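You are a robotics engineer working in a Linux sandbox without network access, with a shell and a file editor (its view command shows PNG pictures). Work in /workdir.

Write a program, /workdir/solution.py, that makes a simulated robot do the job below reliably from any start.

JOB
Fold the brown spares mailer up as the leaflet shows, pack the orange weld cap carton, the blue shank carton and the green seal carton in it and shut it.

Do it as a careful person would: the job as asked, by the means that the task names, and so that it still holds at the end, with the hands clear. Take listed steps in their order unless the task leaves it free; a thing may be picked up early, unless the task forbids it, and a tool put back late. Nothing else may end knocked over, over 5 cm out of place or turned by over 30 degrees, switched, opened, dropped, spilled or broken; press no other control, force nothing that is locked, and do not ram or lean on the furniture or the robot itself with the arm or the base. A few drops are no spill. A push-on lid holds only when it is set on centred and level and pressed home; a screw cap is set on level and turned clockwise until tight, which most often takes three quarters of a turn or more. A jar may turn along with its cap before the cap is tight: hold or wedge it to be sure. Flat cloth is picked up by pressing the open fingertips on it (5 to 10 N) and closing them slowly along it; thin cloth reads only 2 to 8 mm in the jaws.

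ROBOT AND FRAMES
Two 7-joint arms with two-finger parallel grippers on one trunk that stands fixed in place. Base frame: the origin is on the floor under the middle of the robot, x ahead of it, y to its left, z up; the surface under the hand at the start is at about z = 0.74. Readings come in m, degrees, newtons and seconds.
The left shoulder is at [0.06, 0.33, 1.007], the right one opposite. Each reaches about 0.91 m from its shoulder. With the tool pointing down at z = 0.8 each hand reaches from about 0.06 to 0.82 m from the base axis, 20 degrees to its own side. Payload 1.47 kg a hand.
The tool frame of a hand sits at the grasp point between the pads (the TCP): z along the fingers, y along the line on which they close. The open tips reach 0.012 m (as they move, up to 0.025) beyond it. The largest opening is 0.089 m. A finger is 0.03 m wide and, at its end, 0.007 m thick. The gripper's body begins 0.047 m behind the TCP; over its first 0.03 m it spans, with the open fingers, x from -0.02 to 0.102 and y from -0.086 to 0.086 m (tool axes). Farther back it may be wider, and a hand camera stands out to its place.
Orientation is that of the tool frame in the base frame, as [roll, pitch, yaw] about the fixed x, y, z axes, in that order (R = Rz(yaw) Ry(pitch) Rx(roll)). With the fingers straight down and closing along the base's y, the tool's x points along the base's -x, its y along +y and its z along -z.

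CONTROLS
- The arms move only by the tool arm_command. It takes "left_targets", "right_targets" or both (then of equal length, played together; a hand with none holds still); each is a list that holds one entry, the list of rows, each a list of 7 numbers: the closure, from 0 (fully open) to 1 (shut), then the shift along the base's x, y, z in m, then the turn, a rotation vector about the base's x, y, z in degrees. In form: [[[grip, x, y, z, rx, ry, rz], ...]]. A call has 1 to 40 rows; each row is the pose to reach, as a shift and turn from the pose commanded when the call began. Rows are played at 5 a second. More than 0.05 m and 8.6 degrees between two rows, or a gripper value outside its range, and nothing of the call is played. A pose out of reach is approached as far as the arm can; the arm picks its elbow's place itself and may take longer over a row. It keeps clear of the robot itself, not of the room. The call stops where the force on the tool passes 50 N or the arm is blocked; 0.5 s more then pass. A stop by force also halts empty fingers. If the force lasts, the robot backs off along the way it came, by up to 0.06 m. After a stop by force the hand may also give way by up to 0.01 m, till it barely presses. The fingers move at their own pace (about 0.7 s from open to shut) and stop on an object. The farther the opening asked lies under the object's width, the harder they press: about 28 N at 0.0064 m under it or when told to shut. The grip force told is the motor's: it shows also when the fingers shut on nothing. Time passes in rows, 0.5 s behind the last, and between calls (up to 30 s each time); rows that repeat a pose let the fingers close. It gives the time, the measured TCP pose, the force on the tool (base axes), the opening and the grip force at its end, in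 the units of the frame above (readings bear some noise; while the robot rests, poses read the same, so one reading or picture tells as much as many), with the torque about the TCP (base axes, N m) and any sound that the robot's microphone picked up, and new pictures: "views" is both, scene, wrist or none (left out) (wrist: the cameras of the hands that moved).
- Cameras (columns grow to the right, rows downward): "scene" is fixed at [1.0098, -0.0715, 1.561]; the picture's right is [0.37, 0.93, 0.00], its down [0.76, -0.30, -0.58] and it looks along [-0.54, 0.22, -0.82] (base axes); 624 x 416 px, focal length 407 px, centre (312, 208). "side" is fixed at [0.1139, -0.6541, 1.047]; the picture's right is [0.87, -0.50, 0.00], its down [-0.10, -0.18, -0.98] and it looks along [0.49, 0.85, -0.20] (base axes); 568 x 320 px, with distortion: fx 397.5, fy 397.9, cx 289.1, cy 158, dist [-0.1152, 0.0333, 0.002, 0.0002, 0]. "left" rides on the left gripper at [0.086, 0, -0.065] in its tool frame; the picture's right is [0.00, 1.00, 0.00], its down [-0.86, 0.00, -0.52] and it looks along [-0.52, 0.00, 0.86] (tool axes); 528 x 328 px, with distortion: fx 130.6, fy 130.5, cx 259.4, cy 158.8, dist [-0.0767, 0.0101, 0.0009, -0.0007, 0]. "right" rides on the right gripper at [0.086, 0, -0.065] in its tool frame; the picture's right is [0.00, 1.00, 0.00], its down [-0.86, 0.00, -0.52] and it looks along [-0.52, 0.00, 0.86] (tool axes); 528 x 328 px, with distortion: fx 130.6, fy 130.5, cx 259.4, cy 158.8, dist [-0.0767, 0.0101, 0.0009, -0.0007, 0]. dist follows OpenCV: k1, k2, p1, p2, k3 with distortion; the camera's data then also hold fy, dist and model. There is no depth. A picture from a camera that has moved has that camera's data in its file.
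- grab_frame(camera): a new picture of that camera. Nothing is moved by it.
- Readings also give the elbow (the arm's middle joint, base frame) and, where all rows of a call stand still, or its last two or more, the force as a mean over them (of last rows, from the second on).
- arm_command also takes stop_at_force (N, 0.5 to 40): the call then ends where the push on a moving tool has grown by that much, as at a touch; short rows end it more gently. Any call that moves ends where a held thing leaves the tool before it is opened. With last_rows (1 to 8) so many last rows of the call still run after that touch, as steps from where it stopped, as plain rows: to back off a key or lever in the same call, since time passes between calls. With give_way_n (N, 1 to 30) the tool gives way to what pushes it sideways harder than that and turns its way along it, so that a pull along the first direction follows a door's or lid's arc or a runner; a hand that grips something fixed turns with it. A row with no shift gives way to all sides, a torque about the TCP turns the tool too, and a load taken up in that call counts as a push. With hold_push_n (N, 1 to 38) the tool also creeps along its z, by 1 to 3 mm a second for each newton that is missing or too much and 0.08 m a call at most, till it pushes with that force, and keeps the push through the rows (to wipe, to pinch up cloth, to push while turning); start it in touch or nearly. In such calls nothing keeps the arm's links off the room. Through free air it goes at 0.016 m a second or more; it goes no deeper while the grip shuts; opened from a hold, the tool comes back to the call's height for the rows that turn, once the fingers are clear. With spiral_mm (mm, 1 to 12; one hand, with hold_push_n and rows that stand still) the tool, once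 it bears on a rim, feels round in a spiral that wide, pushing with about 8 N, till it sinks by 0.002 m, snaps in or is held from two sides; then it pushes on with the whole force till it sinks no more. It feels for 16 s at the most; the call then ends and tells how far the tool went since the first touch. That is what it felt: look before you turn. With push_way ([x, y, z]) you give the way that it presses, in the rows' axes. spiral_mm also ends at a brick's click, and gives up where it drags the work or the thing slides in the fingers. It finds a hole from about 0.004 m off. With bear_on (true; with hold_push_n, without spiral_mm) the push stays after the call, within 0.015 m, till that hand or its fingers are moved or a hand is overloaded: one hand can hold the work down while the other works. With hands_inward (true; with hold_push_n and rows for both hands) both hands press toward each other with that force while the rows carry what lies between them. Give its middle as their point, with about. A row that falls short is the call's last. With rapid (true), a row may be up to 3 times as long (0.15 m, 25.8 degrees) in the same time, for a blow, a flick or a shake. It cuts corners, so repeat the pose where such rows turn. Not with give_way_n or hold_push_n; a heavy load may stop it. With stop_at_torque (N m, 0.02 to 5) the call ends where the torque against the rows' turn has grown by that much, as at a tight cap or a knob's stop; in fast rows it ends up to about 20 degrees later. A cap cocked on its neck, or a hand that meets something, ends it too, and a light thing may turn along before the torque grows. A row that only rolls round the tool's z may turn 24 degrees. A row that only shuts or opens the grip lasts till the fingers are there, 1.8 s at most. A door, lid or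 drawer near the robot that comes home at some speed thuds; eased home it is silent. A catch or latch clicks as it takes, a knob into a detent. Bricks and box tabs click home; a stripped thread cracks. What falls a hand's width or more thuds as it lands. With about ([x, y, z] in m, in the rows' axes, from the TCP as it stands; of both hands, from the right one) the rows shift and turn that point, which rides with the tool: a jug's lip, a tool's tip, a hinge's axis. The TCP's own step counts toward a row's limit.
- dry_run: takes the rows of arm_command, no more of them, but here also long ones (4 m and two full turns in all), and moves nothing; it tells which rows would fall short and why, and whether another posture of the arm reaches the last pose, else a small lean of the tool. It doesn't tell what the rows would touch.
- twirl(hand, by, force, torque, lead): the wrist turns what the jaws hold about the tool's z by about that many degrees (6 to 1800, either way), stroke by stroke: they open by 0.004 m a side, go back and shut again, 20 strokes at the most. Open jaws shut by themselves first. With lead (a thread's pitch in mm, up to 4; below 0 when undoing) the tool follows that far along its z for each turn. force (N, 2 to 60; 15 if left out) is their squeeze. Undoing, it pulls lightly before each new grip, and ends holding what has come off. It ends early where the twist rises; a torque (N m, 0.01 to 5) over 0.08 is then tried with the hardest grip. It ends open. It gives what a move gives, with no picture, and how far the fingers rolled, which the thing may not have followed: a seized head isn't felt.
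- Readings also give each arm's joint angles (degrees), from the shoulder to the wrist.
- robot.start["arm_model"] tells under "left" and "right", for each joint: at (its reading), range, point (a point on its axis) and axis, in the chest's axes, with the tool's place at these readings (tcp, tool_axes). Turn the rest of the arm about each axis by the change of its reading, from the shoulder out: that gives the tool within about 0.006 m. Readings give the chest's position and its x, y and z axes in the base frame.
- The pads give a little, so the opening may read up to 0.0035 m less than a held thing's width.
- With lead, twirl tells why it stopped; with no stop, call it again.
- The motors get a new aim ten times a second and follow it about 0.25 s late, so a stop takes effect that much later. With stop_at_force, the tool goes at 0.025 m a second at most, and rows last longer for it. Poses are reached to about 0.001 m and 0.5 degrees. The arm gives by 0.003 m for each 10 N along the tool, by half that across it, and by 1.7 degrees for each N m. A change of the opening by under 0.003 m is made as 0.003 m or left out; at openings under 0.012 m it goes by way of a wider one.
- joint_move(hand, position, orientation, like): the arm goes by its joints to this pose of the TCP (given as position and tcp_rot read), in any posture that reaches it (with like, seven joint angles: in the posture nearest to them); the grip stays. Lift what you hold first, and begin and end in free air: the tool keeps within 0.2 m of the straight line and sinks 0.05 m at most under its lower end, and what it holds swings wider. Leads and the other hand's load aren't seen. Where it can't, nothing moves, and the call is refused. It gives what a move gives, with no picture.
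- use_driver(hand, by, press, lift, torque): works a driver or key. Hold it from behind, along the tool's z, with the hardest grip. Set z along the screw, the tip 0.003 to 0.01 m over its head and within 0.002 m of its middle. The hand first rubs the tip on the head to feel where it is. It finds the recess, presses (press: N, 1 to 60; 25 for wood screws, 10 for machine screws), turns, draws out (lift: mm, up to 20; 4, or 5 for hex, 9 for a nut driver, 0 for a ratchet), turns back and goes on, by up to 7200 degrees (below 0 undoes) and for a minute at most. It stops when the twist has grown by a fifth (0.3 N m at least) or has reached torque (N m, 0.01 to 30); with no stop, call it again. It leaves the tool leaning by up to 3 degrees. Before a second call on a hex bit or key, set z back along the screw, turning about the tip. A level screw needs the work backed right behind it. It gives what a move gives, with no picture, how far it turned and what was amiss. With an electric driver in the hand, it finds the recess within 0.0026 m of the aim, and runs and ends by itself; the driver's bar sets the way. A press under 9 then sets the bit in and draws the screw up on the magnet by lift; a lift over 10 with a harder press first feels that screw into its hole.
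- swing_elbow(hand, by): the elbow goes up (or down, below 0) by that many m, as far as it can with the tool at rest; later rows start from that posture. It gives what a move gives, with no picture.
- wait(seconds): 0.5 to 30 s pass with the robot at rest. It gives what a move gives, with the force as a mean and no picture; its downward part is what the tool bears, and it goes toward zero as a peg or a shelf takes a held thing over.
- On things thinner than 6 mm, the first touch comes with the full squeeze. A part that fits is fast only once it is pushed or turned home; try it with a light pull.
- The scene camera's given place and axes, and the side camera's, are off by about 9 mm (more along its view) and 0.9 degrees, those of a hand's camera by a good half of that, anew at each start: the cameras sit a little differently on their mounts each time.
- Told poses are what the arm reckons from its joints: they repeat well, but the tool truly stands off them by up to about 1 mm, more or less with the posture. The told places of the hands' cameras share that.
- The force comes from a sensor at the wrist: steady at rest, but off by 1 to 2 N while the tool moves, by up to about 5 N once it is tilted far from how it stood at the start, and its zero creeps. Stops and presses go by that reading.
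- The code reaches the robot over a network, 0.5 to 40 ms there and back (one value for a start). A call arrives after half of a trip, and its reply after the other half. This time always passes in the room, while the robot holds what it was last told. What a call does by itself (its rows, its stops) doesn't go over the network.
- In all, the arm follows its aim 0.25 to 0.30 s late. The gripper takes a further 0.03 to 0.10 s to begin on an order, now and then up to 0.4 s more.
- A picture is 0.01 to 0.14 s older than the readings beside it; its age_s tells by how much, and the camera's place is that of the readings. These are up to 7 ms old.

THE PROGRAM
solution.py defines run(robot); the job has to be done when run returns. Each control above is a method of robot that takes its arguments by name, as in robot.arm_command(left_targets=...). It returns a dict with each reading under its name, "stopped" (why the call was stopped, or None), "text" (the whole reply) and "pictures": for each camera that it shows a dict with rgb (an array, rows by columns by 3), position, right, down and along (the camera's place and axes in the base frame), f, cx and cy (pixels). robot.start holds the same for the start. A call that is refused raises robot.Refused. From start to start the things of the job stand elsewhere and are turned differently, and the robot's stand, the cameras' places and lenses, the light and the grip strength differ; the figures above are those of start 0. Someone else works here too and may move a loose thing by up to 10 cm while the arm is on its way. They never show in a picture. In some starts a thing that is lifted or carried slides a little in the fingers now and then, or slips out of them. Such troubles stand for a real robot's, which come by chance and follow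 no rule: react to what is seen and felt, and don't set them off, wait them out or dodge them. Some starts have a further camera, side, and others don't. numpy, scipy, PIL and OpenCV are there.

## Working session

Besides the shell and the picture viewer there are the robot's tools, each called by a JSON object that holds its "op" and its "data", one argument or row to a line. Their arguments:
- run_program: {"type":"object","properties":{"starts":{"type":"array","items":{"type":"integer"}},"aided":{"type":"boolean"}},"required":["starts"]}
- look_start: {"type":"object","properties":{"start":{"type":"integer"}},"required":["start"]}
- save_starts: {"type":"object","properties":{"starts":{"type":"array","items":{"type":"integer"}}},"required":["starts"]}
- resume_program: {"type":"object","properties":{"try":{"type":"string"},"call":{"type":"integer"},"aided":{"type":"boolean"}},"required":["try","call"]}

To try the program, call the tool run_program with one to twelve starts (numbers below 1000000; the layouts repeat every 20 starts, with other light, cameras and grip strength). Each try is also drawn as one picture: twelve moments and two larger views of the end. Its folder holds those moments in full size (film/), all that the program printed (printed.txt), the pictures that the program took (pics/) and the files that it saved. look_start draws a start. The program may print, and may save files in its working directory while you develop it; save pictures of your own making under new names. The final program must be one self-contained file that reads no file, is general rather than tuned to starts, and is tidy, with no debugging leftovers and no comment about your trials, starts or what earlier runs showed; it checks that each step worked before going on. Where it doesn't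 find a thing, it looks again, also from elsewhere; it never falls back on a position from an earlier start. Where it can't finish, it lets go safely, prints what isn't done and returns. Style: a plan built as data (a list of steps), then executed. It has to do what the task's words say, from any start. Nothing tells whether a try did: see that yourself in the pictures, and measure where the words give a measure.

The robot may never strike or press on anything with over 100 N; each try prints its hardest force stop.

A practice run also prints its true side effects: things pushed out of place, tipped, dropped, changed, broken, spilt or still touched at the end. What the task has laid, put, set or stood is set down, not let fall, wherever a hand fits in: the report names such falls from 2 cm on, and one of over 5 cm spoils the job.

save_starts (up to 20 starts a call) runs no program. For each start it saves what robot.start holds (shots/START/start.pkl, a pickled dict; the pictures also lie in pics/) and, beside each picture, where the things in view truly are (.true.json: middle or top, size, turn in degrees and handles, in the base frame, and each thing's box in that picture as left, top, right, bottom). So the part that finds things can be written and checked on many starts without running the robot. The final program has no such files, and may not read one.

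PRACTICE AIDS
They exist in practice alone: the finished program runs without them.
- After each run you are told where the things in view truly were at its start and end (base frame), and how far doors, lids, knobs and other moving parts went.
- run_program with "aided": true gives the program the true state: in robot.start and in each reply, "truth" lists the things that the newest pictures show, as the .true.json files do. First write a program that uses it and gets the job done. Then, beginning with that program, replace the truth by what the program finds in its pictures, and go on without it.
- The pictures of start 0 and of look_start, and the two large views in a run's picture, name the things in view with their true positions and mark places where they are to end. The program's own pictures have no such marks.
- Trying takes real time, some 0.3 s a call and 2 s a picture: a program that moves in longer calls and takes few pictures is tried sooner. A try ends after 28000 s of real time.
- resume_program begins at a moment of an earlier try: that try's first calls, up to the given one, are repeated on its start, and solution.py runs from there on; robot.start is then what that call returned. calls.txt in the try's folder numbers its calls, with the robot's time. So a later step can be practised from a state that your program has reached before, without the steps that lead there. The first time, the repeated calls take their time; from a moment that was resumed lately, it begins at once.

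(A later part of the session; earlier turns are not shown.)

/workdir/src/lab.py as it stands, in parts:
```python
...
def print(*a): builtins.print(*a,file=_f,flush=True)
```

View /workdir/v/m.png

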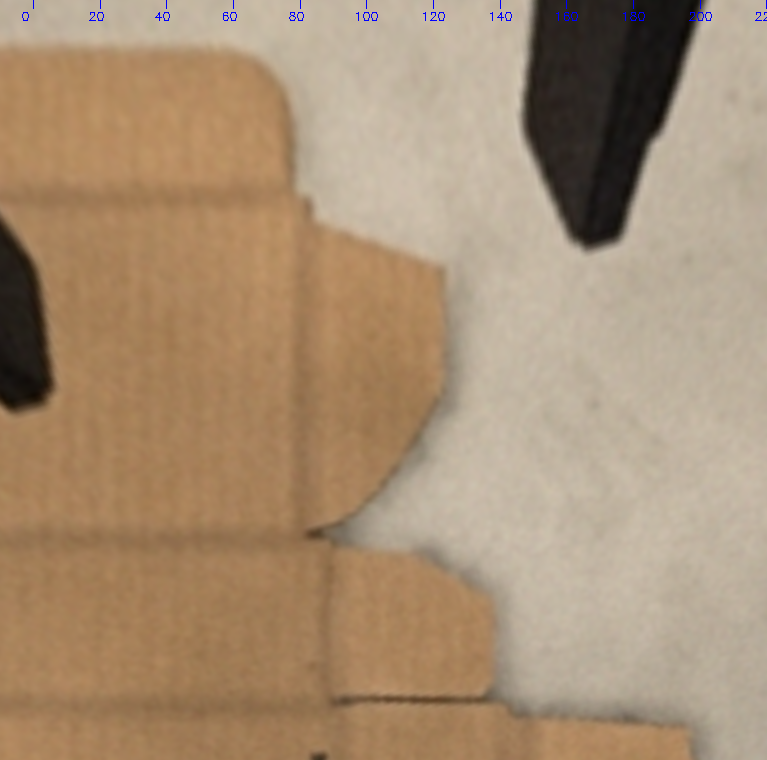

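```bash
cd /workdir; ls; ls src; wc -l src/*.py; cat src/motion.py
```

```text
D
L
geo.py
mont.py
pics
rect.py
runs
shots
solution.py
src
start0
top.py
v
__pycache__
dev.py
ex1.py
ex10.py
ex11.py
ex12.py
ex13.py
ex14.py
ex15.py
ex16.py
ex17.py
ex2.py
ex3.py
ex4.py
ex5.py
ex6.py
ex7.py
ex8.py
ex9.py
fake.py
fold.py
lab.py
motion.py
   56 src/dev.py
   46 src/ex1.py
   28 src/ex10.py
   16 src/ex11.py
   66 src/ex12.py
   28 src/ex13.py
   28 src/ex14.py
   24 src/ex15.py
   17 src/ex16.py
   15 src/ex17.py
   20 src/ex2.py
   28 src/ex3.py
   31 src/ex4.py
   38 src/ex5.py
   31 src/ex6.py
   25 src/ex7.py
   32 src/ex8.py
   32 src/ex9.py
   51 src/fake.py
  212 src/fold.py
  145 src/lab.py
  156 src/motion.py
 1125 total
import re

import cv2
import numpy as np
from scipy.spatial.transform import Rotation

HANDS = ('left', 'right')
OPEN = 88.8
TO_BASE = np.array([[0., 1, 0], [-1, 0, 0], [0, 0, 1]])


class Trouble(Exception):
    """A step did not work."""


def cos_sin(degrees):
    return np.array([np.cos(np.radians(degrees)), np.sin(np.radians(degrees))])


def turned(points, degrees):
    c, s = cos_sin(degrees)
    return np.asarray(points, float) @ np.array([[c, s], [-s, c]])


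def wrap(degrees, period=360):
    return (degrees + period / 2) % period - period / 2


def attitude(cam, lean):
    """Tool axes: fingers down, camera toward azimuth cam, body leaning by the vector lean."""
    tilt = Rotation.from_rotvec([-lean[1], lean[0], 0], degrees=True)
    return (tilt * Rotation.from_euler('z', cam, degrees=True)).as_matrix() * [1, -1, -1]


def tip_reach(width):
    """How far the finger tips stand beyond the TCP at this opening."""
    return np.sqrt(55 ** 2 - (width / 2 - 9) ** 2) - 29.9


def pose(x, y, z, cam, lean=(0, 0), width=0):
    """A hand's pose: the point midway between its tips, its attitude and its opening."""
    return np.array([x, y, z, cam, *lean, width], float)


def standing(x, y, z, cam, lean=(0, 0), width=0):
    """The pose whose lowest tip corner is at height z."""
    up = np.abs(attitude(cam, lean)[2])
    return pose(x, y, z + 15 * up[0] + (width / 2 + 7) * up[1], cam, lean, width)


def shifted(p, x=0, y=0, z=0, width=None):
    q = p + [x, y, z, 0, 0, 0, 0]
    q[6] = p[6] if width is None else width
    return q


def mirrored(p, side):
    """A pose written for the right side of the box, on the side +1 (right) or -1 (left)."""
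    return p if side > 0 else p * [-1, 1, 1, -1, -1, 1, 1] + [0, 0, 0, 180, 0, 0, 0]


def placed(p, frame):
    """A pose given in a frame (x, y, yaw), in the table's frame."""
    return np.array([*(turned(p[:2], frame[2]) + frame[:2]), p[2], p[3] + frame[2],
                     *turned(p[4:6], frame[2]), p[6]])


def inverse(frame):
    return np.array([*-turned(frame[:2], -frame[2]), -frame[2]])


class Arms:
    """Moves the hands through poses in the table's frame: mm, x to the right, y ahead, z from the top."""

    def __init__(self, robot):
        self.robot = robot
        self.reply = robot.start
        self.top = 740.
        self.aim = {h: self.measured(h, 270 if h == 'right' else -90) for h in HANDS}

    def tcp(self, p):
        axes = TO_BASE @ attitude(p[3], p[4:6])
        return (TO_BASE @ p[:3] + [0, 0, self.top] - axes[:, 2] * tip_reach(p[6])) / 1000, axes

    def width(self, hand):
        return self.reply[hand + '_grip_width'] * 1000

    def force(self, hand):
        return TO_BASE.T @ self.reply.get(hand + '_mean force', self.reply[hand + '_ft_force'])

    def measured(self, hand, cam=None, width=None):
        cam = self.aim[hand][3] if cam is None else cam
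        width = self.width(hand) if width is None else width
        axes = TO_BASE.T @ Rotation.from_euler('xyz', self.reply[hand + '_tcp_rot'], degrees=True).as_matrix()
        tip = TO_BASE.T @ self.reply[hand + '_position'] * 1000 + axes[:, 2] * tip_reach(width)
        out = np.hypot(*axes[:2, 2])
        lean = -axes[:2, 2] * np.degrees(np.arctan2(out, -axes[2, 2])) / max(out, 1e-9)
        flat = attitude(0, lean).T @ axes[:, 0]
        return pose(*tip - [0, 0, self.top], cam + wrap(np.degrees(np.arctan2(-flat[1], flat[0])) - cam), lean, width)

    def rows(self, paths, speed, hold):
        count = max(map(len, paths.values()))
        paths = {h: np.array([self.aim[h], *p, *[p[-1]] * (count - len(p))]) for h, p in paths.items()}
        rows = {h: [] for h in paths}
        for i in range(count):
            steps = [p[i + 1] - p[i] for p in paths.values()]
            n = max(max(np.linalg.norm(d[:3]) * 5 / speed, (abs(d[3]) + np.hypot(*d[4:6])) / 8) for d in steps)
            for h, p in paths.items():
                rows[h] += list(np.linspace(p[i], p[i + 1], max(1, int(np.ceil(n))) + 1)[1:])
        return {h: r + r[-1:] * hold for h, r in rows.items()}

    def command(self, hand, rows):
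        start, start_axes = self.tcp(self.aim[hand])
        out = []
        for p in rows:
            point, axes = self.tcp(p)
            turn = Rotation.from_matrix(axes @ start_axes.T).as_rotvec(degrees=True)
            out.append([float(np.clip(1 - p[6] / OPEN, 0, 1)), *(point - start).tolist(), *turn.tolist()])
        return [out]

    def move(self, paths, speed=200, hold=0, feel=None):
        """Plays the hands' paths together. With feel (N), ends at a touch and tells whether there was one."""
        rows = self.rows(paths, speed, hold)
        resting = {h: self.aim[h] for h in HANDS if h not in rows}
        options = {} if feel is None else {'stop_at_force': feel}
        while True:
            batch = {h: r[:40] for h, r in rows.items()}
            done = len(next(iter(batch.values())))
            self.reply = self.robot.arm_command(
                **{h + '_targets': self.command(h, r) for h, r in batch.items()}, **options)
            stopped = self.reply['stopped']
            if stopped or 'short by' in self.reply['text']:
                self.aim = {h: self.measured(h, batch[h][done // 2][3] if h in batch else None,
                                             self.aim[h][6] if feel or h not in batch else None) for h in HANDS}
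                if stopped and feel:
                    return True
                if not stopped or 'held thing' not in stopped:
                    raise Trouble(f'a hand did not get where it was sent ({stopped})')
                done = max(1, int(re.search(r'row (\d+)', stopped).group(1)) - 1)
                rows.update({h: [p] * len(next(iter(rows.values()))) for h, p in resting.items()})
            else:
                self.aim.update({h: r[-1] for h, r in batch.items()})
            rows = {h: r[done:] for h, r in rows.items()}
            if not next(iter(rows.values())):
                return False

    def swing(self, hand, p):
        """Goes by the joints to a pose in free air, with the elbow up and the wrist untwisted."""
        side = 1 if hand == 'right' else -1
        bearing = np.degrees(np.arctan2(330 - side * p[0], p[1] - 60))
        roll = wrap(bearing + (90 - p[3]) * side)
        point, axes = self.tcp(shifted(p, width=self.aim[hand][6]))
        self.reply = self.robot.joint_move(
            hand=hand, position=point.tolist(), like=[float(bearing), 0, 0, 115, 0, 70, float(roll)],
            orientation=Rotation.from_matrix(axes).as_euler('xyz', degrees=True).tolist())
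        self.aim[hand] = shifted(p, width=self.aim[hand][6])
```

```bash
cd /workdir; cat src/fold.py; cat src/dev.py; cat D L; cat src/fake.py
```

```text
from motion import *

CARD = 2.5
HINGE_Z = 1.4
BASE_X, BASE_Y = 93.3, 54.1
WALL = 50.5
EAR_X = 90.
OVERHANG = 20.


def pushing(angle, length, lean, depth, near=7, far=-7):
    """Where the tips stand (outward, up; from the hinge) when a finger holds a panel at angle by its free edge.

    The hand leans outward by lean. The finger's two faces are near and far ahead of the hand's middle,
    and it reaches depth past the edge."""
    along, normal = cos_sin(angle), cos_sin(angle - 90)
    shank, ahead = cos_sin(90 - lean), cos_sin(180 - lean)
    tip = length * along + CARD / 2 * normal - depth * (shank if angle < 90 - lean else along)
    return tip + normal * max(0, (near - far) * normal @ ahead) - near * ahead + [0, HINGE_Z]


def girth(cam, lean, direction):
    """How far the shut finger tips stand out from their middle in a direction."""
    return np.abs(direction @ attitude(cam, lean)[:2, :2]) @ [15, 7]


class Folder:
    def go(self, speed=200, hold=0, feel=None, side=1, **paths):
        """Moves hands in the box's frame. For side -1, paths and hands are mirrored."""
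        paths = {h if side > 0 else HANDS[h == 'left']:
                 [placed(mirrored(p, side), self.box) for p in np.atleast_2d(path)] for h, path in paths.items()}
        return self.arms.move(paths, speed, hold, feel)

    def aim(self, hand, side=1):
        return mirrored(placed(self.arms.aim[hand if side > 0 else HANDS[hand == 'left']], inverse(self.box)), side)

    def rise(self, hand, z, side=1):
        p = self.aim(hand, side)
        return shifted(p, z=max(0, z - p[2]))

    def hold_down(self, p, side=1):
        """Presses the left hand (mirrored: the right) on the card with its tips."""
        self.go(left=shifted(p, z=25), side=side)
        inward = placed(mirrored(pose(-330, 60, 0, 0), side), inverse(self.box))[:2] * [side, 1] - p[:2]
        self.go(left=[shifted(p, z=4), p, shifted(p, *3.5 * inward / np.hypot(*inward), -11)], speed=40, hold=1, side=side)

    def hold_chain(self, side):
        self.hold_down(standing(-172, 0, CARD, 180, (-20, 0), 80), side)

    def home(self):
        self.arms.swing('left', pose(-250, 400, 260, 180))
        self.arms.swing('right', pose(250, 400, 260, 0))
        self.arms.move({h: [shifted(self.arms.aim[h], width=0)] for h in HANDS})

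    def steer(self, corner, frames):
        """Cages the flat blank between a finger in one of its corners and one in the opposite, and slides it."""
        def fingers(frame, play, z):
            c, s = np.abs(cos_sin(frame[2]))
            spot = turned(corner * np.array([140.5 + play + 15 * c + 7 * s, 52 + play + 15 * s + 7 * c]), frame[2])
            return pose(*(frame[:2] - spot), z, 180), pose(*(frame[:2] + spot), z, 0)

        def play(stations, speed):
            self.arms.move(dict(zip(HANDS, map(list, zip(*stations)))), speed)

        play([fingers(frames[0], 14, 70), fingers(frames[0], 14, 10)], 200)
        play([fingers(frames[0], 14, 0), fingers(frames[0], 0.7, 0)], 40)
        play([fingers(f, 0.7, 0) for f in frames], 80)
        play([fingers(frames[-1], 6, 0), fingers(frames[-1], 8, 70)], 150)
        self.box = frames[-1]

    def place_blank(self):
        goal = np.array([-10, self.edge + BASE_Y + WALL - OVERHANG, 0])
        middle = goal[:2] + [0, 44]
        yaw = self.box[2]
        frames = [self.box] + [np.array([*(middle - turned([0, 44], a)), a]) for a in np.linspace(yaw, 0, int(abs(yaw) / 5) + 2)]
        self.steer(np.array([1, -np.sign(yaw)]), frames)

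    def front_path(self, angles, hinge, length, x, lean, width):
        return [pose(x, hinge - out, up, 180, (0, -lean), width)
                for out, up in (pushing(a, length, lean, np.interp(a, [30, 90], [16, 11]), -width / 2, -width / 2 - 7) for a in angles)]

    def crease_back(self):
        """Holds the back wall down and tips the base up by its overhanging front edge."""
        def tipped(*angles):
            return self.front_path(angles, BASE_Y, 2 * BASE_Y + WALL, 55, 35, 30)

        hook = tipped(0)[0]
        holder = standing(-30, 73, CARD, 90, (0, 28), OPEN)
        self.go(right=pose(150, -60, 90, 180))
        self.go(left=shifted(holder, z=60), right=shifted(hook, y=-20, z=50))
        self.hold_down(holder)
        self.go(right=[shifted(hook, y=-18, z=-2), shifted(hook, z=-1)], speed=60)
        self.go(right=tipped(*range(0, 89, 4)), speed=100)
        self.note('tipped')
        self.go(right=tipped(*range(84, 35, -6)))
        self.go(left=[shifted(holder, z=30), pose(-30, 85, 120, 90, (0, 5), OPEN)])
        self.note('holder off')
        self.go(right=tipped(*range(32, -1, -4)), speed=100)

    def stand_front(self):
        """Holds the base down, lifts the front wall by its edge and folds it over, so that it springs back upright."""
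        def raised(*angles):
            return self.front_path(angles, -BASE_Y, WALL, 55, 35, 30)

        def pushed(angle, reach, depth=0):
            out, up = pushing(angle, reach, 25, depth)
            return pose(55, -BASE_Y - out, up, 180, (0, -25))

        self.hold_down(standing(-36, 17, CARD, 90, (0, -4), OPEN))
        self.go(right=raised(*range(0, 106, 5)), speed=50)
        self.note('raised')
        back = raised(85, 70, 55, 45)
        self.go(right=back + [shifted(back[-1], y=-25, z=25)])
        over = [pushed(a, WALL, 12) for a in (40, 50, 60, 75, 90, 105, 120)] + [pushed(140, 38), pushed(160, 35)]
        self.go(right=[shifted(over[0], y=-25, z=15), shifted(over[0], y=-12)], hold=2)
        self.go(right=over + [pushed(178, 34)], speed=60, hold=1)
        self.note('pressed')
        self.go(right=over[:2:-1] + [shifted(over[3], y=-15, z=30), pose(130, -90, 130, 180)], speed=120)
        self.go(left=self.rise('left', 130))

    def stand_back(self):
        """Holds a side panel down and folds the lid and back wall over, so that they spring back upright."""
        def pushed(angle, reach):
            out, up = reach * cos_sin(angle) + CARD / 2 * cos_sin(angle - 90)
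            far = np.interp(reach, [60, 176], [0, 1])
            return pose(80 * far - 40, BASE_Y + out + 7, HINGE_Z + up - (24 if angle <= 90 else 0), 0,
                        (15 * far, 10 - 10 * far))

        self.go(left=pose(-190, 0, 130, 180, (-20, 0), 80), right=pose(160, 0, 130, 0, (15, 0)))
        self.hold_chain(1)
        up = [pushed(a, 200) for a in range(30, 91, 10)]
        over = [pushed(a, 176) for a in (100, 110, 122)] + [pushed(126, 110), pushed(124, 46), pushed(145, 42)]
        self.go(right=[shifted(up[0], x=120, y=12, z=60), shifted(up[0], y=12, z=60), shifted(up[0], y=12)])
        self.go(right=up + over, speed=150)
        self.go(right=pushed(180, 37), speed=40, hold=1)
        self.note('pressed')
        self.go(right=over[::-1] + up[:-4:-1] + [shifted(up[-3], y=10, z=45), shifted(up[-3], x=170, y=10, z=45)])
        self.go(left=self.rise('left', 70), right=pose(210, 0, 70, 0))

    def square_up(self):
        """Pushes the box away from the edge by its side panels, which also sets it straight."""
        def both(x, y, z):
            return dict(left=standing(-x, y, z, 180, (12, 0)), right=standing(x, y, z, 0, (-12, 0)))

        self.go(**both(180, -74, 40))
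        self.go(**both(180, -74, 0), speed=80)
        self.box = np.array([self.box[0], max(self.box[1] + 14, 400), 0])
        self.go(**both(180, -57.5, 0), speed=60)
        self.go(**both(184, -64, 70))

    def fold_ears(self, side):
        def pushed(end, angle, lean):
            along, normal = cos_sin(angle) * [1, -end], cos_sin(angle - 90) * [1, -end]
            spot = np.interp(angle, [0, 90], [38, 32]) * along + (girth(210, lean, normal) + CARD / 2) * normal
            return pose(*spot + [EAR_X, end * (BASE_Y + 4)], 24, 210, lean)

        self.go(left=pose(-190, 0, 80, 180, (-20, 0), 80), right=pose(215, -60, 80, 210), side=side)
        self.hold_chain(side)
        angles = [-22, *range(0, 151, 15), 160]
        front = [pushed(-1, a, (0, 0)) for a in angles]
        back = [pushed(1, a, (np.interp(a, [15, 100], [40, 0]), np.interp(a, [60, 120], [0, -16]))) for a in angles]
        for path, way_in, way_out in ((front, [shifted(front[0], z=60)], [shifted(front[4], x=8, z=60)]),
                                      (back, [shifted(back[0], x=50, y=-90, z=45), shifted(back[0], x=50, z=45)],
                                       [shifted(back[4], x=40, z=60)])):
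            self.go(right=way_in + [path[0]], side=side)
            self.go(right=path, speed=70, hold=1, side=side)
            self.note('pressed')
            self.go(right=path[:3:-1] + way_out, side=side)
        self.go(left=self.rise('left', 80, side), right=pose(200, 0, 80, 210), side=side)

    def roll_side(self, side):
        def tilted(angle):
            out, up = turned([200 - 45, 22], angle)
            return pose(out - 200, -BASE_Y, up, 180, (-angle, 0))

        def pushed(hinge, length, angle, lean, cam):
            half = girth(cam, (0, 0), [1, 0])
            out, up = np.add(hinge, pushing(angle, length, lean, 14, half, -half))
            return pose(out, -8, up, cam, (lean, 0))

        def astride(x, z, width):
            return pose(x, -12, z, 270, (0, -8), width)

        grip = tilted(0)
        start = pushed((BASE_X, 0), 106.7, 18, 38, 200)
        self.go(left=shifted(grip, z=90, width=40), right=shifted(start, x=35, z=70), side=side)
        self.go(left=shifted(grip, y=-3, width=40), right=shifted(start, x=35), side=side)
        self.go(left=grip, hold=3, side=side)
        self.note('pinched')
        self.go(left=tilted(6), speed=50, side=side)
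        self.go(right=start, speed=80, side=side)
        self.note('under')
        self.go(left=shifted(grip, z=-1), speed=50, side=side)
        self.go(right=[pushed((BASE_X, 0), 106.7, a, np.interp(a, [40, 85], [38, 5]), np.interp(a, [55, 95], [200, 270]))
                       for a in range(20, 96, 5)], speed=90, side=side)
        self.note('upright')
        self.go(right=[pushed((BASE_X - 3, 51), 50, a, 0, 270) for a in range(105, 181, 15)], speed=70, side=side)
        self.note('over')
        self.go(right=astride(82, 52, 46), hold=2, side=side)
        self.go(right=astride(82, 22, 46), speed=40, side=side)
        self.note('down')
        self.go(right=[astride(86, 18, 28), astride(90, 18, 0)], speed=10, hold=3, side=side)
        self.note('shut')
        self.go(right=astride(90, 18, 30), hold=2, side=side)
        self.go(left=shifted(grip, width=30), hold=2, side=side)
        self.go(left=self.rise('left', 110, side), right=self.rise('right', 110, side), side=side)


PLAN = [
    ('home',), ('locate',), ('place_blank',), ('crease_back',), ('stand_front',), ('stand_back',), ('locate',), ('square_up',),
    ('fold_ears', 1), ('fold_ears', -1), ('locate',), ('roll_side', -1), ('roll_side', 1),
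]
import sys,os,glob,pickle,builtins,traceback
import numpy as np
from motion import *
import fold
np.set_printoptions(precision=1,suppress=True,linewidth=200)
_f=open('log.txt','a')
def print(*a): builtins.print(*a,file=_f,flush=True)
EDGE={11:313}
class Rb:
    def __init__(s,rb,n): s.rb=rb; s.n=n; s.start=rb.start; s.Refused=rb.Refused; s.truth={}; s.take(rb.start)
    def take(s,r):
        for t in r.get('truth') or []: s.truth[t['name'].replace('brown spares mailer ','')]=t
    def __getattr__(s,k):
        def f(**kw):
            s.n+=1; r=getattr(s.rb,k)(**kw)
            if k=='grab_frame': s.take(r)
            for l in r['text'].split('\n'):
                if 'sound' in l or 'heard' in l or 'short' in l: print('  !',s.n,l[:200])
            if r.get('stopped'): print('  stop',s.n,r['stopped'][:150])
            return r
        return f
class Dev(fold.Folder):
    cams=('scene',); quiet=()
    def see(s,cams=None):
        s.rb.truth={}
        for c in cams or s.cams: s.rb.grab_frame(camera=c)
    def tbox(s):
        m=s.rb.truth['brown spares mailer']; return np.array([-m['centre'][1]*1000,m['centre'][0]*1000,wrap(m['yaw']+90)])
    def locate(s):
        s.see(('scene',)); s.box=s.tbox(); s.edge=291
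    def note(s,lab,cams=None):
        if s.step in s.quiet and lab!='end': return
        s.see(cams); A=s.arms
        ab=lambda n:''.join(x[0] for x in n.split()) if n!='lid' else 'lid'
        m=s.rb.truth.get('brown spares mailer'); o=''
        if m and hasattr(s,'box'): o=f"d{s.tbox()-s.box} t{m['tilt']}"
        print(f'[{s.rb.n}]',lab,o,' '.join(f"{ab(n)}={t['now']:.0f}" for n,t in sorted(s.rb.truth.items()) if 'now' in t and abs(t['now'])>1.5),'|',
          *[f"{h[0]} e{A.measured(h,width=A.aim[h][6])[:3]-A.aim[h][:3]} F{A.force(h)} w{A.width(h):.0f} q3={A.reply[h+'_joint angles'][2]:.0f}" for h in HANDS])
def main(robot,resume=None,stop=99,cls=Dev,plan=None,**kw):
    plan=plan or fold.PLAN
    j=cls(); k0=0; hist={}; j.rb=Rb(robot,0); j.arms=Arms(j.rb)
    if resume:
        hist=pickle.load(open(glob.glob(f'/workdir/runs/{resume[0]:03d}_*/hist.pkl')[0],'rb')); k0=resume[1]
        j.rb.n,a,d=hist[k0]; j.__dict__.update(d); j.arms.__dict__.update(a)
    j.__dict__.update(kw)
    for k,(name,*args) in enumerate(plan):
        if k<k0: continue
        hist[k]=pickle.loads(pickle.dumps((j.rb.n,{a:b for a,b in j.arms.__dict__.items() if a in('aim','top')},{a:b for a,b in j.__dict__.items() if a not in('rb','arms','cams','quiet')})))
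        pickle.dump(hist,open('hist.pkl','wb'))
        print(f'== {k} {name} {args} @{j.rb.n}')
        if k>=stop: break
        j.step=name
        try: getattr(j,name)(*args)
        except Exception as e:
            print(traceback.format_exc(-3)[-600:]); print(*[np.round(j.arms.reply[h+'_joint angles']) for h in HANDS]); j.quiet=(); j.note('fail',('scene','left','right')); return
        if k>1 and name!='locate': j.note('end')
#!/bin/bash
# D "args of dev.main"
printf "import sys; sys.path.insert(0,'/workdir/src')\nimport dev\ndef run(robot): dev.main(robot,$1)\n" > /workdir/solution.py
#!/bin/bash
cat $(ls -d /workdir/runs/* | tail -${1:-1} | head -1)/log.txt | sed 's/  */ /g; s/\[ /[/g; s/ \]/]/g'
"""offline reach check: python3 fake.py"""
import sys,pickle,numpy as np
from scipy.spatial.transform import Rotation as Ro
from lab import Arm,T
from motion import *
import fold
st=pickle.load(open('/workdir/shots/11/start.pkl','rb'))
class Fake:
    class Refused(Exception): pass
    def __init__(s):
        s.A={h:Arm(st['arm_model'][h],np.array([0,0,1.007])) for h in HANDS}
        s.q={h:np.array(st[h+'_joint angles']) for h in HANDS}
        s.M={h:T(np.array(st[h+'_position'])*1000,Ro.from_euler('xyz',st[h+'_tcp_rot'],degrees=True).as_matrix()) for h in HANDS}
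        s.w={h:88.8 for h in HANDS}; s.start=s.rep(); s.n=0; s.reset()
    def reset(s): s.stat={h:[] for h in HANDS}; s.bad=[]
    def rep(s):
        r={'stopped':None,'text':''}
        for h in HANDS:
            r[h+'_position']=s.M[h][:3,3]/1000; r[h+'_tcp_rot']=Ro.from_matrix(s.M[h][:3,:3]).as_euler('xyz',degrees=True); r[h+'_grip_width']=s.w[h]/1000; r[h+'_ft_force']=np.zeros(3)
        return r
    def joint_move(s,hand,position,orientation,like):
        s.M[hand]=T(np.array(position)*1000,Ro.from_euler('xyz',orientation,degrees=True).as_matrix())
        s.q[hand],ok=s.A[hand].ik(s.M[hand],like)
        if not ok: s.bad.append((hand,'jm'))
        return s.rep()
    def arm_command(s,**k):
        s.n+=1
        for h in HANDS:
            if h+'_targets' not in k: continue
            C=s.M[h]; rows=k[h+'_targets'][0]; prev=C
            for i,r in enumerate(rows):
                M=T(C[:3,3]+np.array(r[1:4])*1000,Ro.from_rotvec(r[4:],degrees=True).as_matrix()@C[:3,:3])
                if np.linalg.norm(M[:3,3]-prev[:3,3])>50 or np.degrees(Ro.from_matrix(M[:3,:3]@prev[:3,:3].T).magnitude())>8.6: s.bad.append((h,'long row',s.n))
                prev=M; s.M[h]=M; s.w[h]=(1-r[0])*88.8
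                if i%2 and i<len(rows)-1: continue
                q0=s.q[h]; q,ok=s.A[h].ik(M,q0)
                if not ok or np.abs(q-q0).max()>100: s.bad.append((h,s.n,i,np.round(q).astype(int).tolist(),np.round(M[:3,3]).tolist()))
                s.q[h]=q; s.stat[h].append(q)
        return s.rep()
class J(fold.Folder):
    def note(s,*a): pass
    def locate(s):
        if not hasattr(s,'box'): s.box=np.array([0,s.edge+130,20.])
if __name__=='__main__':
    want=sys.argv[1:]
    for edge in (190,370):
        f=Fake(); j=J(); j.arms=Arms(f); j.edge=edge
        for name,*a in fold.PLAN:
            f.reset(); getattr(j,name)(*a)
            o=' '.join(f"{h[0]}: q4 {Q[:,3].min():.0f}..{Q[:,3].max():.0f} q5 {Q[:,4].min():.0f}..{Q[:,4].max():.0f} q6 {Q[:,5].min():.0f}..{Q[:,5].max():.0f} q7 {Q[:,6].min():.0f}..{Q[:,6].max():.0f}" for h in HANDS for Q in [np.array(f.stat[h])] if len(Q))
            if not want or name in want or f.bad: print(edge,name,*a,o,'BAD %d'%len(f.bad) if f.bad else '',f.bad[:1] or '')
```

```bash
cd /workdir; ls tries 2>/dev/null | tail -5; ls
```

```text
D
L
geo.py
mont.py
pics
rect.py
runs
shots
solution.py
src
start0
top.py
v
```

```bash
cd /workdir; cat src/lab.py | head -80; cat shots/11/pics/000_scene.true.json | python3 -c "
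import json,sys
d=json.load(sys.stdin)
for t in (d if isinstance(d,list) else d.get('things',d)): print(t)
" | cut -c1-420; ls runs | tail -5; cat mont.py rect.py
```

```text
import re, numpy as np, cv2, json, pickle, os, sys, time
from scipy.spatial.transform import Rotation as Ro, Slerp
np.set_printoptions(precision=1,suppress=True,linewidth=200)
H=('left','right')
def T(p=(0,0,0),R=None):
    M=np.eye(4); M[:3,3]=p
    if R is not None: M[:3,:3]=R
    return M
def rot(ax,deg):
    ax=np.array(ax,float); return Ro.from_rotvec(ax/np.linalg.norm(ax)*np.radians(deg)).as_matrix()
X,Y,Z=np.eye(3)
def meas(r,h): return T(np.array(r[h+'_position'])*1000,Ro.from_euler('xyz',r[h+'_tcp_rot'],degrees=True).as_matrix())
def tipz(w): return 59.1+np.sqrt(55**2-(w/2-9)**2)+61-150
def ori(cam,laz=0,lean=0):
    R=rot(Z,cam)@np.diag([1.,-1,-1])
    a=np.radians(laz)
    return rot([-np.sin(a),np.cos(a),0],lean)@R
def at(pt,R,w=0,ref=(0,0,0)):
    """pose whose tip point (ref offset from the middle of the tip line) is at pt; returns (T,w)"""
    return (T(np.array(pt,float)-R@(np.array(ref,float)+[0,0,tipz(w)]),R),w)
def low(pt,R,w=0):
    """tip middle over pt, lowest tip corner at height pt[2]"""
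    dz=abs(R[2,0])*15+abs(R[2,1])*(w/2+7)
    return at([pt[0],pt[1],pt[2]+dz],R,w)
class Arm:
    def __init__(s,m,chest):
        s.q0=np.array(m['at']); s.lim=np.array(m['range']); s.ax=np.array(m['axis']); s.ax/=np.linalg.norm(s.ax,axis=1)[:,None]
        s.pt=(np.array(m['point'])+chest)*1000
        s.M=T((np.array(m['tcp'])+chest)*1000,Ro.from_matrix(np.array(m['tool_axes']).T).as_matrix())
    def fk(s,q,full=False):
        G=np.eye(4); P=[];A=[]
        for a,p,d in zip(s.ax,s.pt,np.array(q)-s.q0):
            P.append(G[:3,:3]@p+G[:3,3]); A.append(G[:3,:3]@a)
            R=cv2.Rodrigues(a*np.radians(d))[0]; G=G@T(p-R@p,R)
        return (G@s.M,np.array(P),np.array(A)) if full else G@s.M
    def ik(s,M,q,free=(0,1,3,4,5,6)):
        q=np.array(q,float); free=list(free)
        for i in range(80):
            C,P,A=s.fk(q,True)
            e=np.r_[(M[:3,3]-C[:3,3])/300,cv2.Rodrigues(M[:3,:3]@C[:3,:3].T)[0].ravel()]
            if np.abs(e).max()<1e-3: break
            J=np.r_[np.cross(A,C[:3,3]-P).T/300,A.T][:,free]
            d=np.degrees(np.linalg.solve(J.T@J+1e-3*np.eye(len(free)),J.T@e))
            q[free]+=d*min(1,20/np.abs(d).max())
        q[[0,2,4,6]]=(q[[0,2,4,6]]+180)%360-180
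        return q,np.abs(e).max()<2e-3 and (q>s.lim[:,0]).all() and (q<s.lim[:,1]).all()
    def posture(s,M,q3=0):
        for q7 in (0,120,-120):
            q,ok=s.ik(M,[35,10,q3,100,0,70,q7])
            if ok and q[5]>5: return q
        return None
class W:
    def __init__(s,robot,resume=None):
        s.rb=robot; s.r=robot.start
        s.cmd={h:(meas(s.r,h),s.r[h+'_grip_width']*1000) for h in H}
        s.arm={h:Arm(pickle.load(open('/workdir/shots/11/start.pkl','rb'))['arm_model'][h],np.array([0,0,1.007])) for h in H}
        s.B=np.eye(4); s.th={}; s._n=0; s.hist={}
        s.upd()
        if resume:
            import glob
            s.hist=pickle.load(open(glob.glob(f'/workdir/runs/{resume[0]:03d}_*/hist.pkl')[0],'rb'))
            s._n=resume[1]; s.cmd,s.B=s.hist[resume[1]]
    def save(s):
        s.hist[s.n]=(dict(s.cmd),s.B); pickle.dump(s.hist,open('hist.pkl','wb'))
    @property
    def n(s): return s._n
    @n.setter
    def n(s,v): s._n=v; s.save()
    def upd(s):
        for t in s.r.get('truth') or []: s.th[t['name'].replace('brown spares mailer ','')]=t
    def truebox(s):
        m=s.th['brown spares mailer']
        s.B=T([m['centre'][0]*1000,m['centre'][1]*1000,740],rot(Z,m['yaw']))
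    def see(s,*cams,lab=''):
        s.th={}
        for c in cams or ('scene',):
            r=s.rb.grab_frame(camera=c); s.n+=1
            for t in r.get('truth') or []: s.th[t['name'].replace('brown spares mailer ','')]=t
        s.ang(lab)
    def ang(s,lab=''):
{'name': 'brown spares mailer', 'centre': [0.445, 0.05, 0.741], 'size': [0.186, 0.108, 0.003], 'yaw': -99.0, 'tilt': 0, 'foot_top_z': [0.74, 0.743], 'box': [263, 208, 370, 282]}
{'name': 'orange weld cap carton', 'centre': [0.409, 0.374, 0.753], 'size': [0.056, 0.038, 0.026], 'yaw': 71.0, 'tilt': 0, 'foot_top_z': [0.74, 0.766], 'box': [164, 330, 205, 367]}
{'name': 'brown spares mailer inside', 'top': [0.449, 0.05, 0.743], 'size': [0.142, 0.081], 'yaw': -99.0}
{'name': 'blue shank carton', 'centre': [0.387, -0.355, 0.753], 'size': [0.105, 0.028, 0.026], 'yaw': 2.0, 'tilt': 0, 'foot_top_z': [0.74, 0.766], 'box': [444, 149, 491, 185]}
{'name': 'green seal carton', 'centre': [0.615, 0.353, 0.75], 'size': [0.048, 0.038, 0.02], 'yaw': -17.0, 'tilt': 0, 'foot_top_z': [0.74, 0.76], 'box': [125, 251, 152, 282]}
{'name': 'brown spares mailer right wall top', 'centre': [0.422, -0.096, 0.741], 'moves': 'turns', 'axis': [-0.99, 0.16, 0.0], 'pivot': [0.423, -0.092, 0.741], 'now': 0.0, 'shut_open': [90.0, 0.0], 'box': [361, 199, 392, 231]}
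{'name': 'brown spares mailer right inner wall', 'centre': [0.418, -0.124, 0.741], 'handles': [[0.415, -0.141, 0.741]], 'moves': 'turns', 'axis': [-0.99, 0.16, 0.0], 'pivot': [0.422, -0.099, 0.741], 'now': 0.0, 'shut_open': [90.0, 0.0], 'box': [364, 191, 410, 230]}
{'name': 'brown spares mailer right outer wall', 'centre': [0.427, -0.067, 0.741], 'moves': 'turns', 'axis': [-0.99, 0.16, 0.0], 'pivot': [0.431, -0.042, 0.741], 'now': -0.0, 'shut_open': [90.0, 0.0], 'box': [341, 199, 391, 242]}
{'name': 'brown spares mailer right back ear', 'centre': [0.505, -0.074, 0.741], 'handles': [[0.498, -0.092, 0.741]], 'moves': 'turns', 'axis': [-0.99, 0.16, 0.0], 'pivot': [0.51, -0.051, 0.741], 'now': 0.0, 'shut_open': [90.0, 0.0], 'box': [327, 190, 356, 208]}
{'name': 'brown spares mailer right front ear', 'centre': [0.35, -0.049, 0.741], 'handles': [[0.351, -0.068, 0.741]], 'moves': 'turns', 'axis': [-0.99, 0.16, 0.0], 'pivot': [0.352, -0.026, 0.741], 'now': -0.0, 'shut_open': [90.0, 0.0], 'box': [370, 234, 399, 259]}
{'name': 'brown spares mailer left inner wall', 'centre': [0.473, 0.224, 0.741], 'handles': [[0.476, 0.241, 0.741]], 'moves': 'turns', 'axis': [0.99, -0.16, 0.0], 'pivot': [0.469, 0.199, 0.741], 'now': 0.0, 'shut_open': [90.0, 0.0], 'box': [215, 256, 262, 305]}
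{'name': 'brown spares mailer right lid wing', 'centre': [0.586, -0.074, 0.741], 'handles': [[0.595, -0.091, 0.741]], 'moves': 'turns', 'axis': [-0.99, 0.16, 0.0], 'pivot': [0.586, -0.055, 0.741], 'now': 0.0, 'shut_open': [90.0, 0.0], 'box': [301, 166, 329, 194]}
{'name': 'brown spares mailer left wall top', 'centre': [0.468, 0.196, 0.741], 'moves': 'turns', 'axis': [0.99, -0.16, 0.0], 'pivot': [0.468, 0.193, 0.741], 'now': 0.0, 'shut_open': [90.0, 0.0], 'box': [238, 254, 265, 294]}
{'name': 'brown spares mailer back wall', 'centre': [0.524, 0.038, 0.741], 'moves': 'turns', 'axis': [-0.16, -0.99, 0.0], 'pivot': [0.499, 0.042, 0.741], 'now': -0.0, 'shut_open': [90.0, 0.0], 'box': [253, 194, 339, 242]}
{'name': 'brown spares mailer left back ear', 'centre': [0.54, 0.15, 0.741], 'handles': [[0.539, 0.169, 0.741]], 'moves': 'turns', 'axis': [0.99, -0.16, 0.0], 'pivot': [0.539, 0.126, 0.741], 'now': 0.0, 'shut_open': [90.0, 0.0], 'box': [235, 226, 264, 251]}
{'name': 'brown spares mailer left outer wall', 'centre': [0.464, 0.168, 0.741], 'moves': 'turns', 'axis': [0.99, -0.16, 0.0], 'pivot': [0.46, 0.142, 0.741], 'now': -0.0, 'shut_open': [90.0, 0.0], 'box': [240, 243, 290, 295]}
030_start11
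031_start11
032_start11
033_start11
034_start11
import sys,cv2,numpy as np
# mont.py out cols scale crop(x0,y0,x1,y1 or -) files...
out,cols,sc,crop=sys.argv[1],int(sys.argv[2]),float(sys.argv[3]),sys.argv[4]
ims=[]
for f in sys.argv[5:]:
    im=cv2.imread(f)
    if crop!='-':
        x0,y0,x1,y1=map(int,crop.split(',')); im=im[y0:y1,x0:x1]
    im=cv2.resize(im,None,fx=sc,fy=sc,interpolation=cv2.INTER_CUBIC if sc>1 else cv2.INTER_AREA)
    cv2.putText(im,f.split('/')[-1][:-4],(3,14),0,0.5,(0,255,255),1)
    ims.append(im)
H=max(i.shape[0] for i in ims);W=max(i.shape[1] for i in ims)
ims=[cv2.copyMakeBorder(i,0,H-i.shape[0],0,W-i.shape[1],0) for i in ims]
while len(ims)%cols: ims.append(np.zeros_like(ims[0]))
cv2.imwrite(out,np.vstack([np.hstack(ims[i:i+cols]) for i in range(0,len(ims),cols)]))
import pickle,numpy as np,cv2
def proj(c,P):
    d=P-c['position']; x=d@c['right']; y=d@c['down']; z=d@c['along']
    z=np.maximum(z,1e-4)
    x=x/z;y=y/z
    if 'dist' in c:
        k1,k2,p1,p2,k3=c['dist']; r2=x*x+y*y; f=1+k1*r2+k2*r2**2+k3*r2**3
        x,y=x*f+2*p1*x*y+p2*(r2+2*x*x), y*f+p1*(r2+2*y*y)+2*p2*x*y
    return np.stack([c['cx']+c['f']*x,c['cy']+c.get('fy',c['f'])*y],-1)
def rect(c,ctr,yaw,z,ext,res):
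    xs=np.arange(ext[0],ext[1],res); ys=np.arange(ext[3],ext[2],-res)
    X,Y=np.meshgrid(xs,ys); a=np.radians(yaw)
    P=np.stack([ctr[0]+X*np.cos(a)-Y*np.sin(a),ctr[1]+X*np.sin(a)+Y*np.cos(a),X*0+z],-1)
    uv=proj(c,P).astype(np.float32)
    return cv2.remap(c['rgb'],uv[...,0],uv[...,1],cv2.INTER_CUBIC)
if __name__=='__main__':
    o=pickle.load(open('runs/002_start8/out.pkl','rb'))
    for k in (3,4,1):
        im=rect(o[k][1],(0.339,0.031),-106,0.742,(-.22,.22,-.12,.27),0.0003)[:,:,::-1].copy()
        for x in range(-220,221,20):
            px=int((x/1000+.22)/.0003); cv2.line(im,(px,0),(px,8),(255,0,0)); cv2.putText(im,str(x),(px-12,20),0,.4,(255,0,0))
        for y in range(-120,271,20):
            py=int((.27-y/1000)/.0003); cv2.line(im,(0,py),(8,py),(255,0,0)); cv2.putText(im,str(y),(10,py+4),0,.4,(255,0,0))
        cv2.imwrite(f'v/r{k}.png',im)
```

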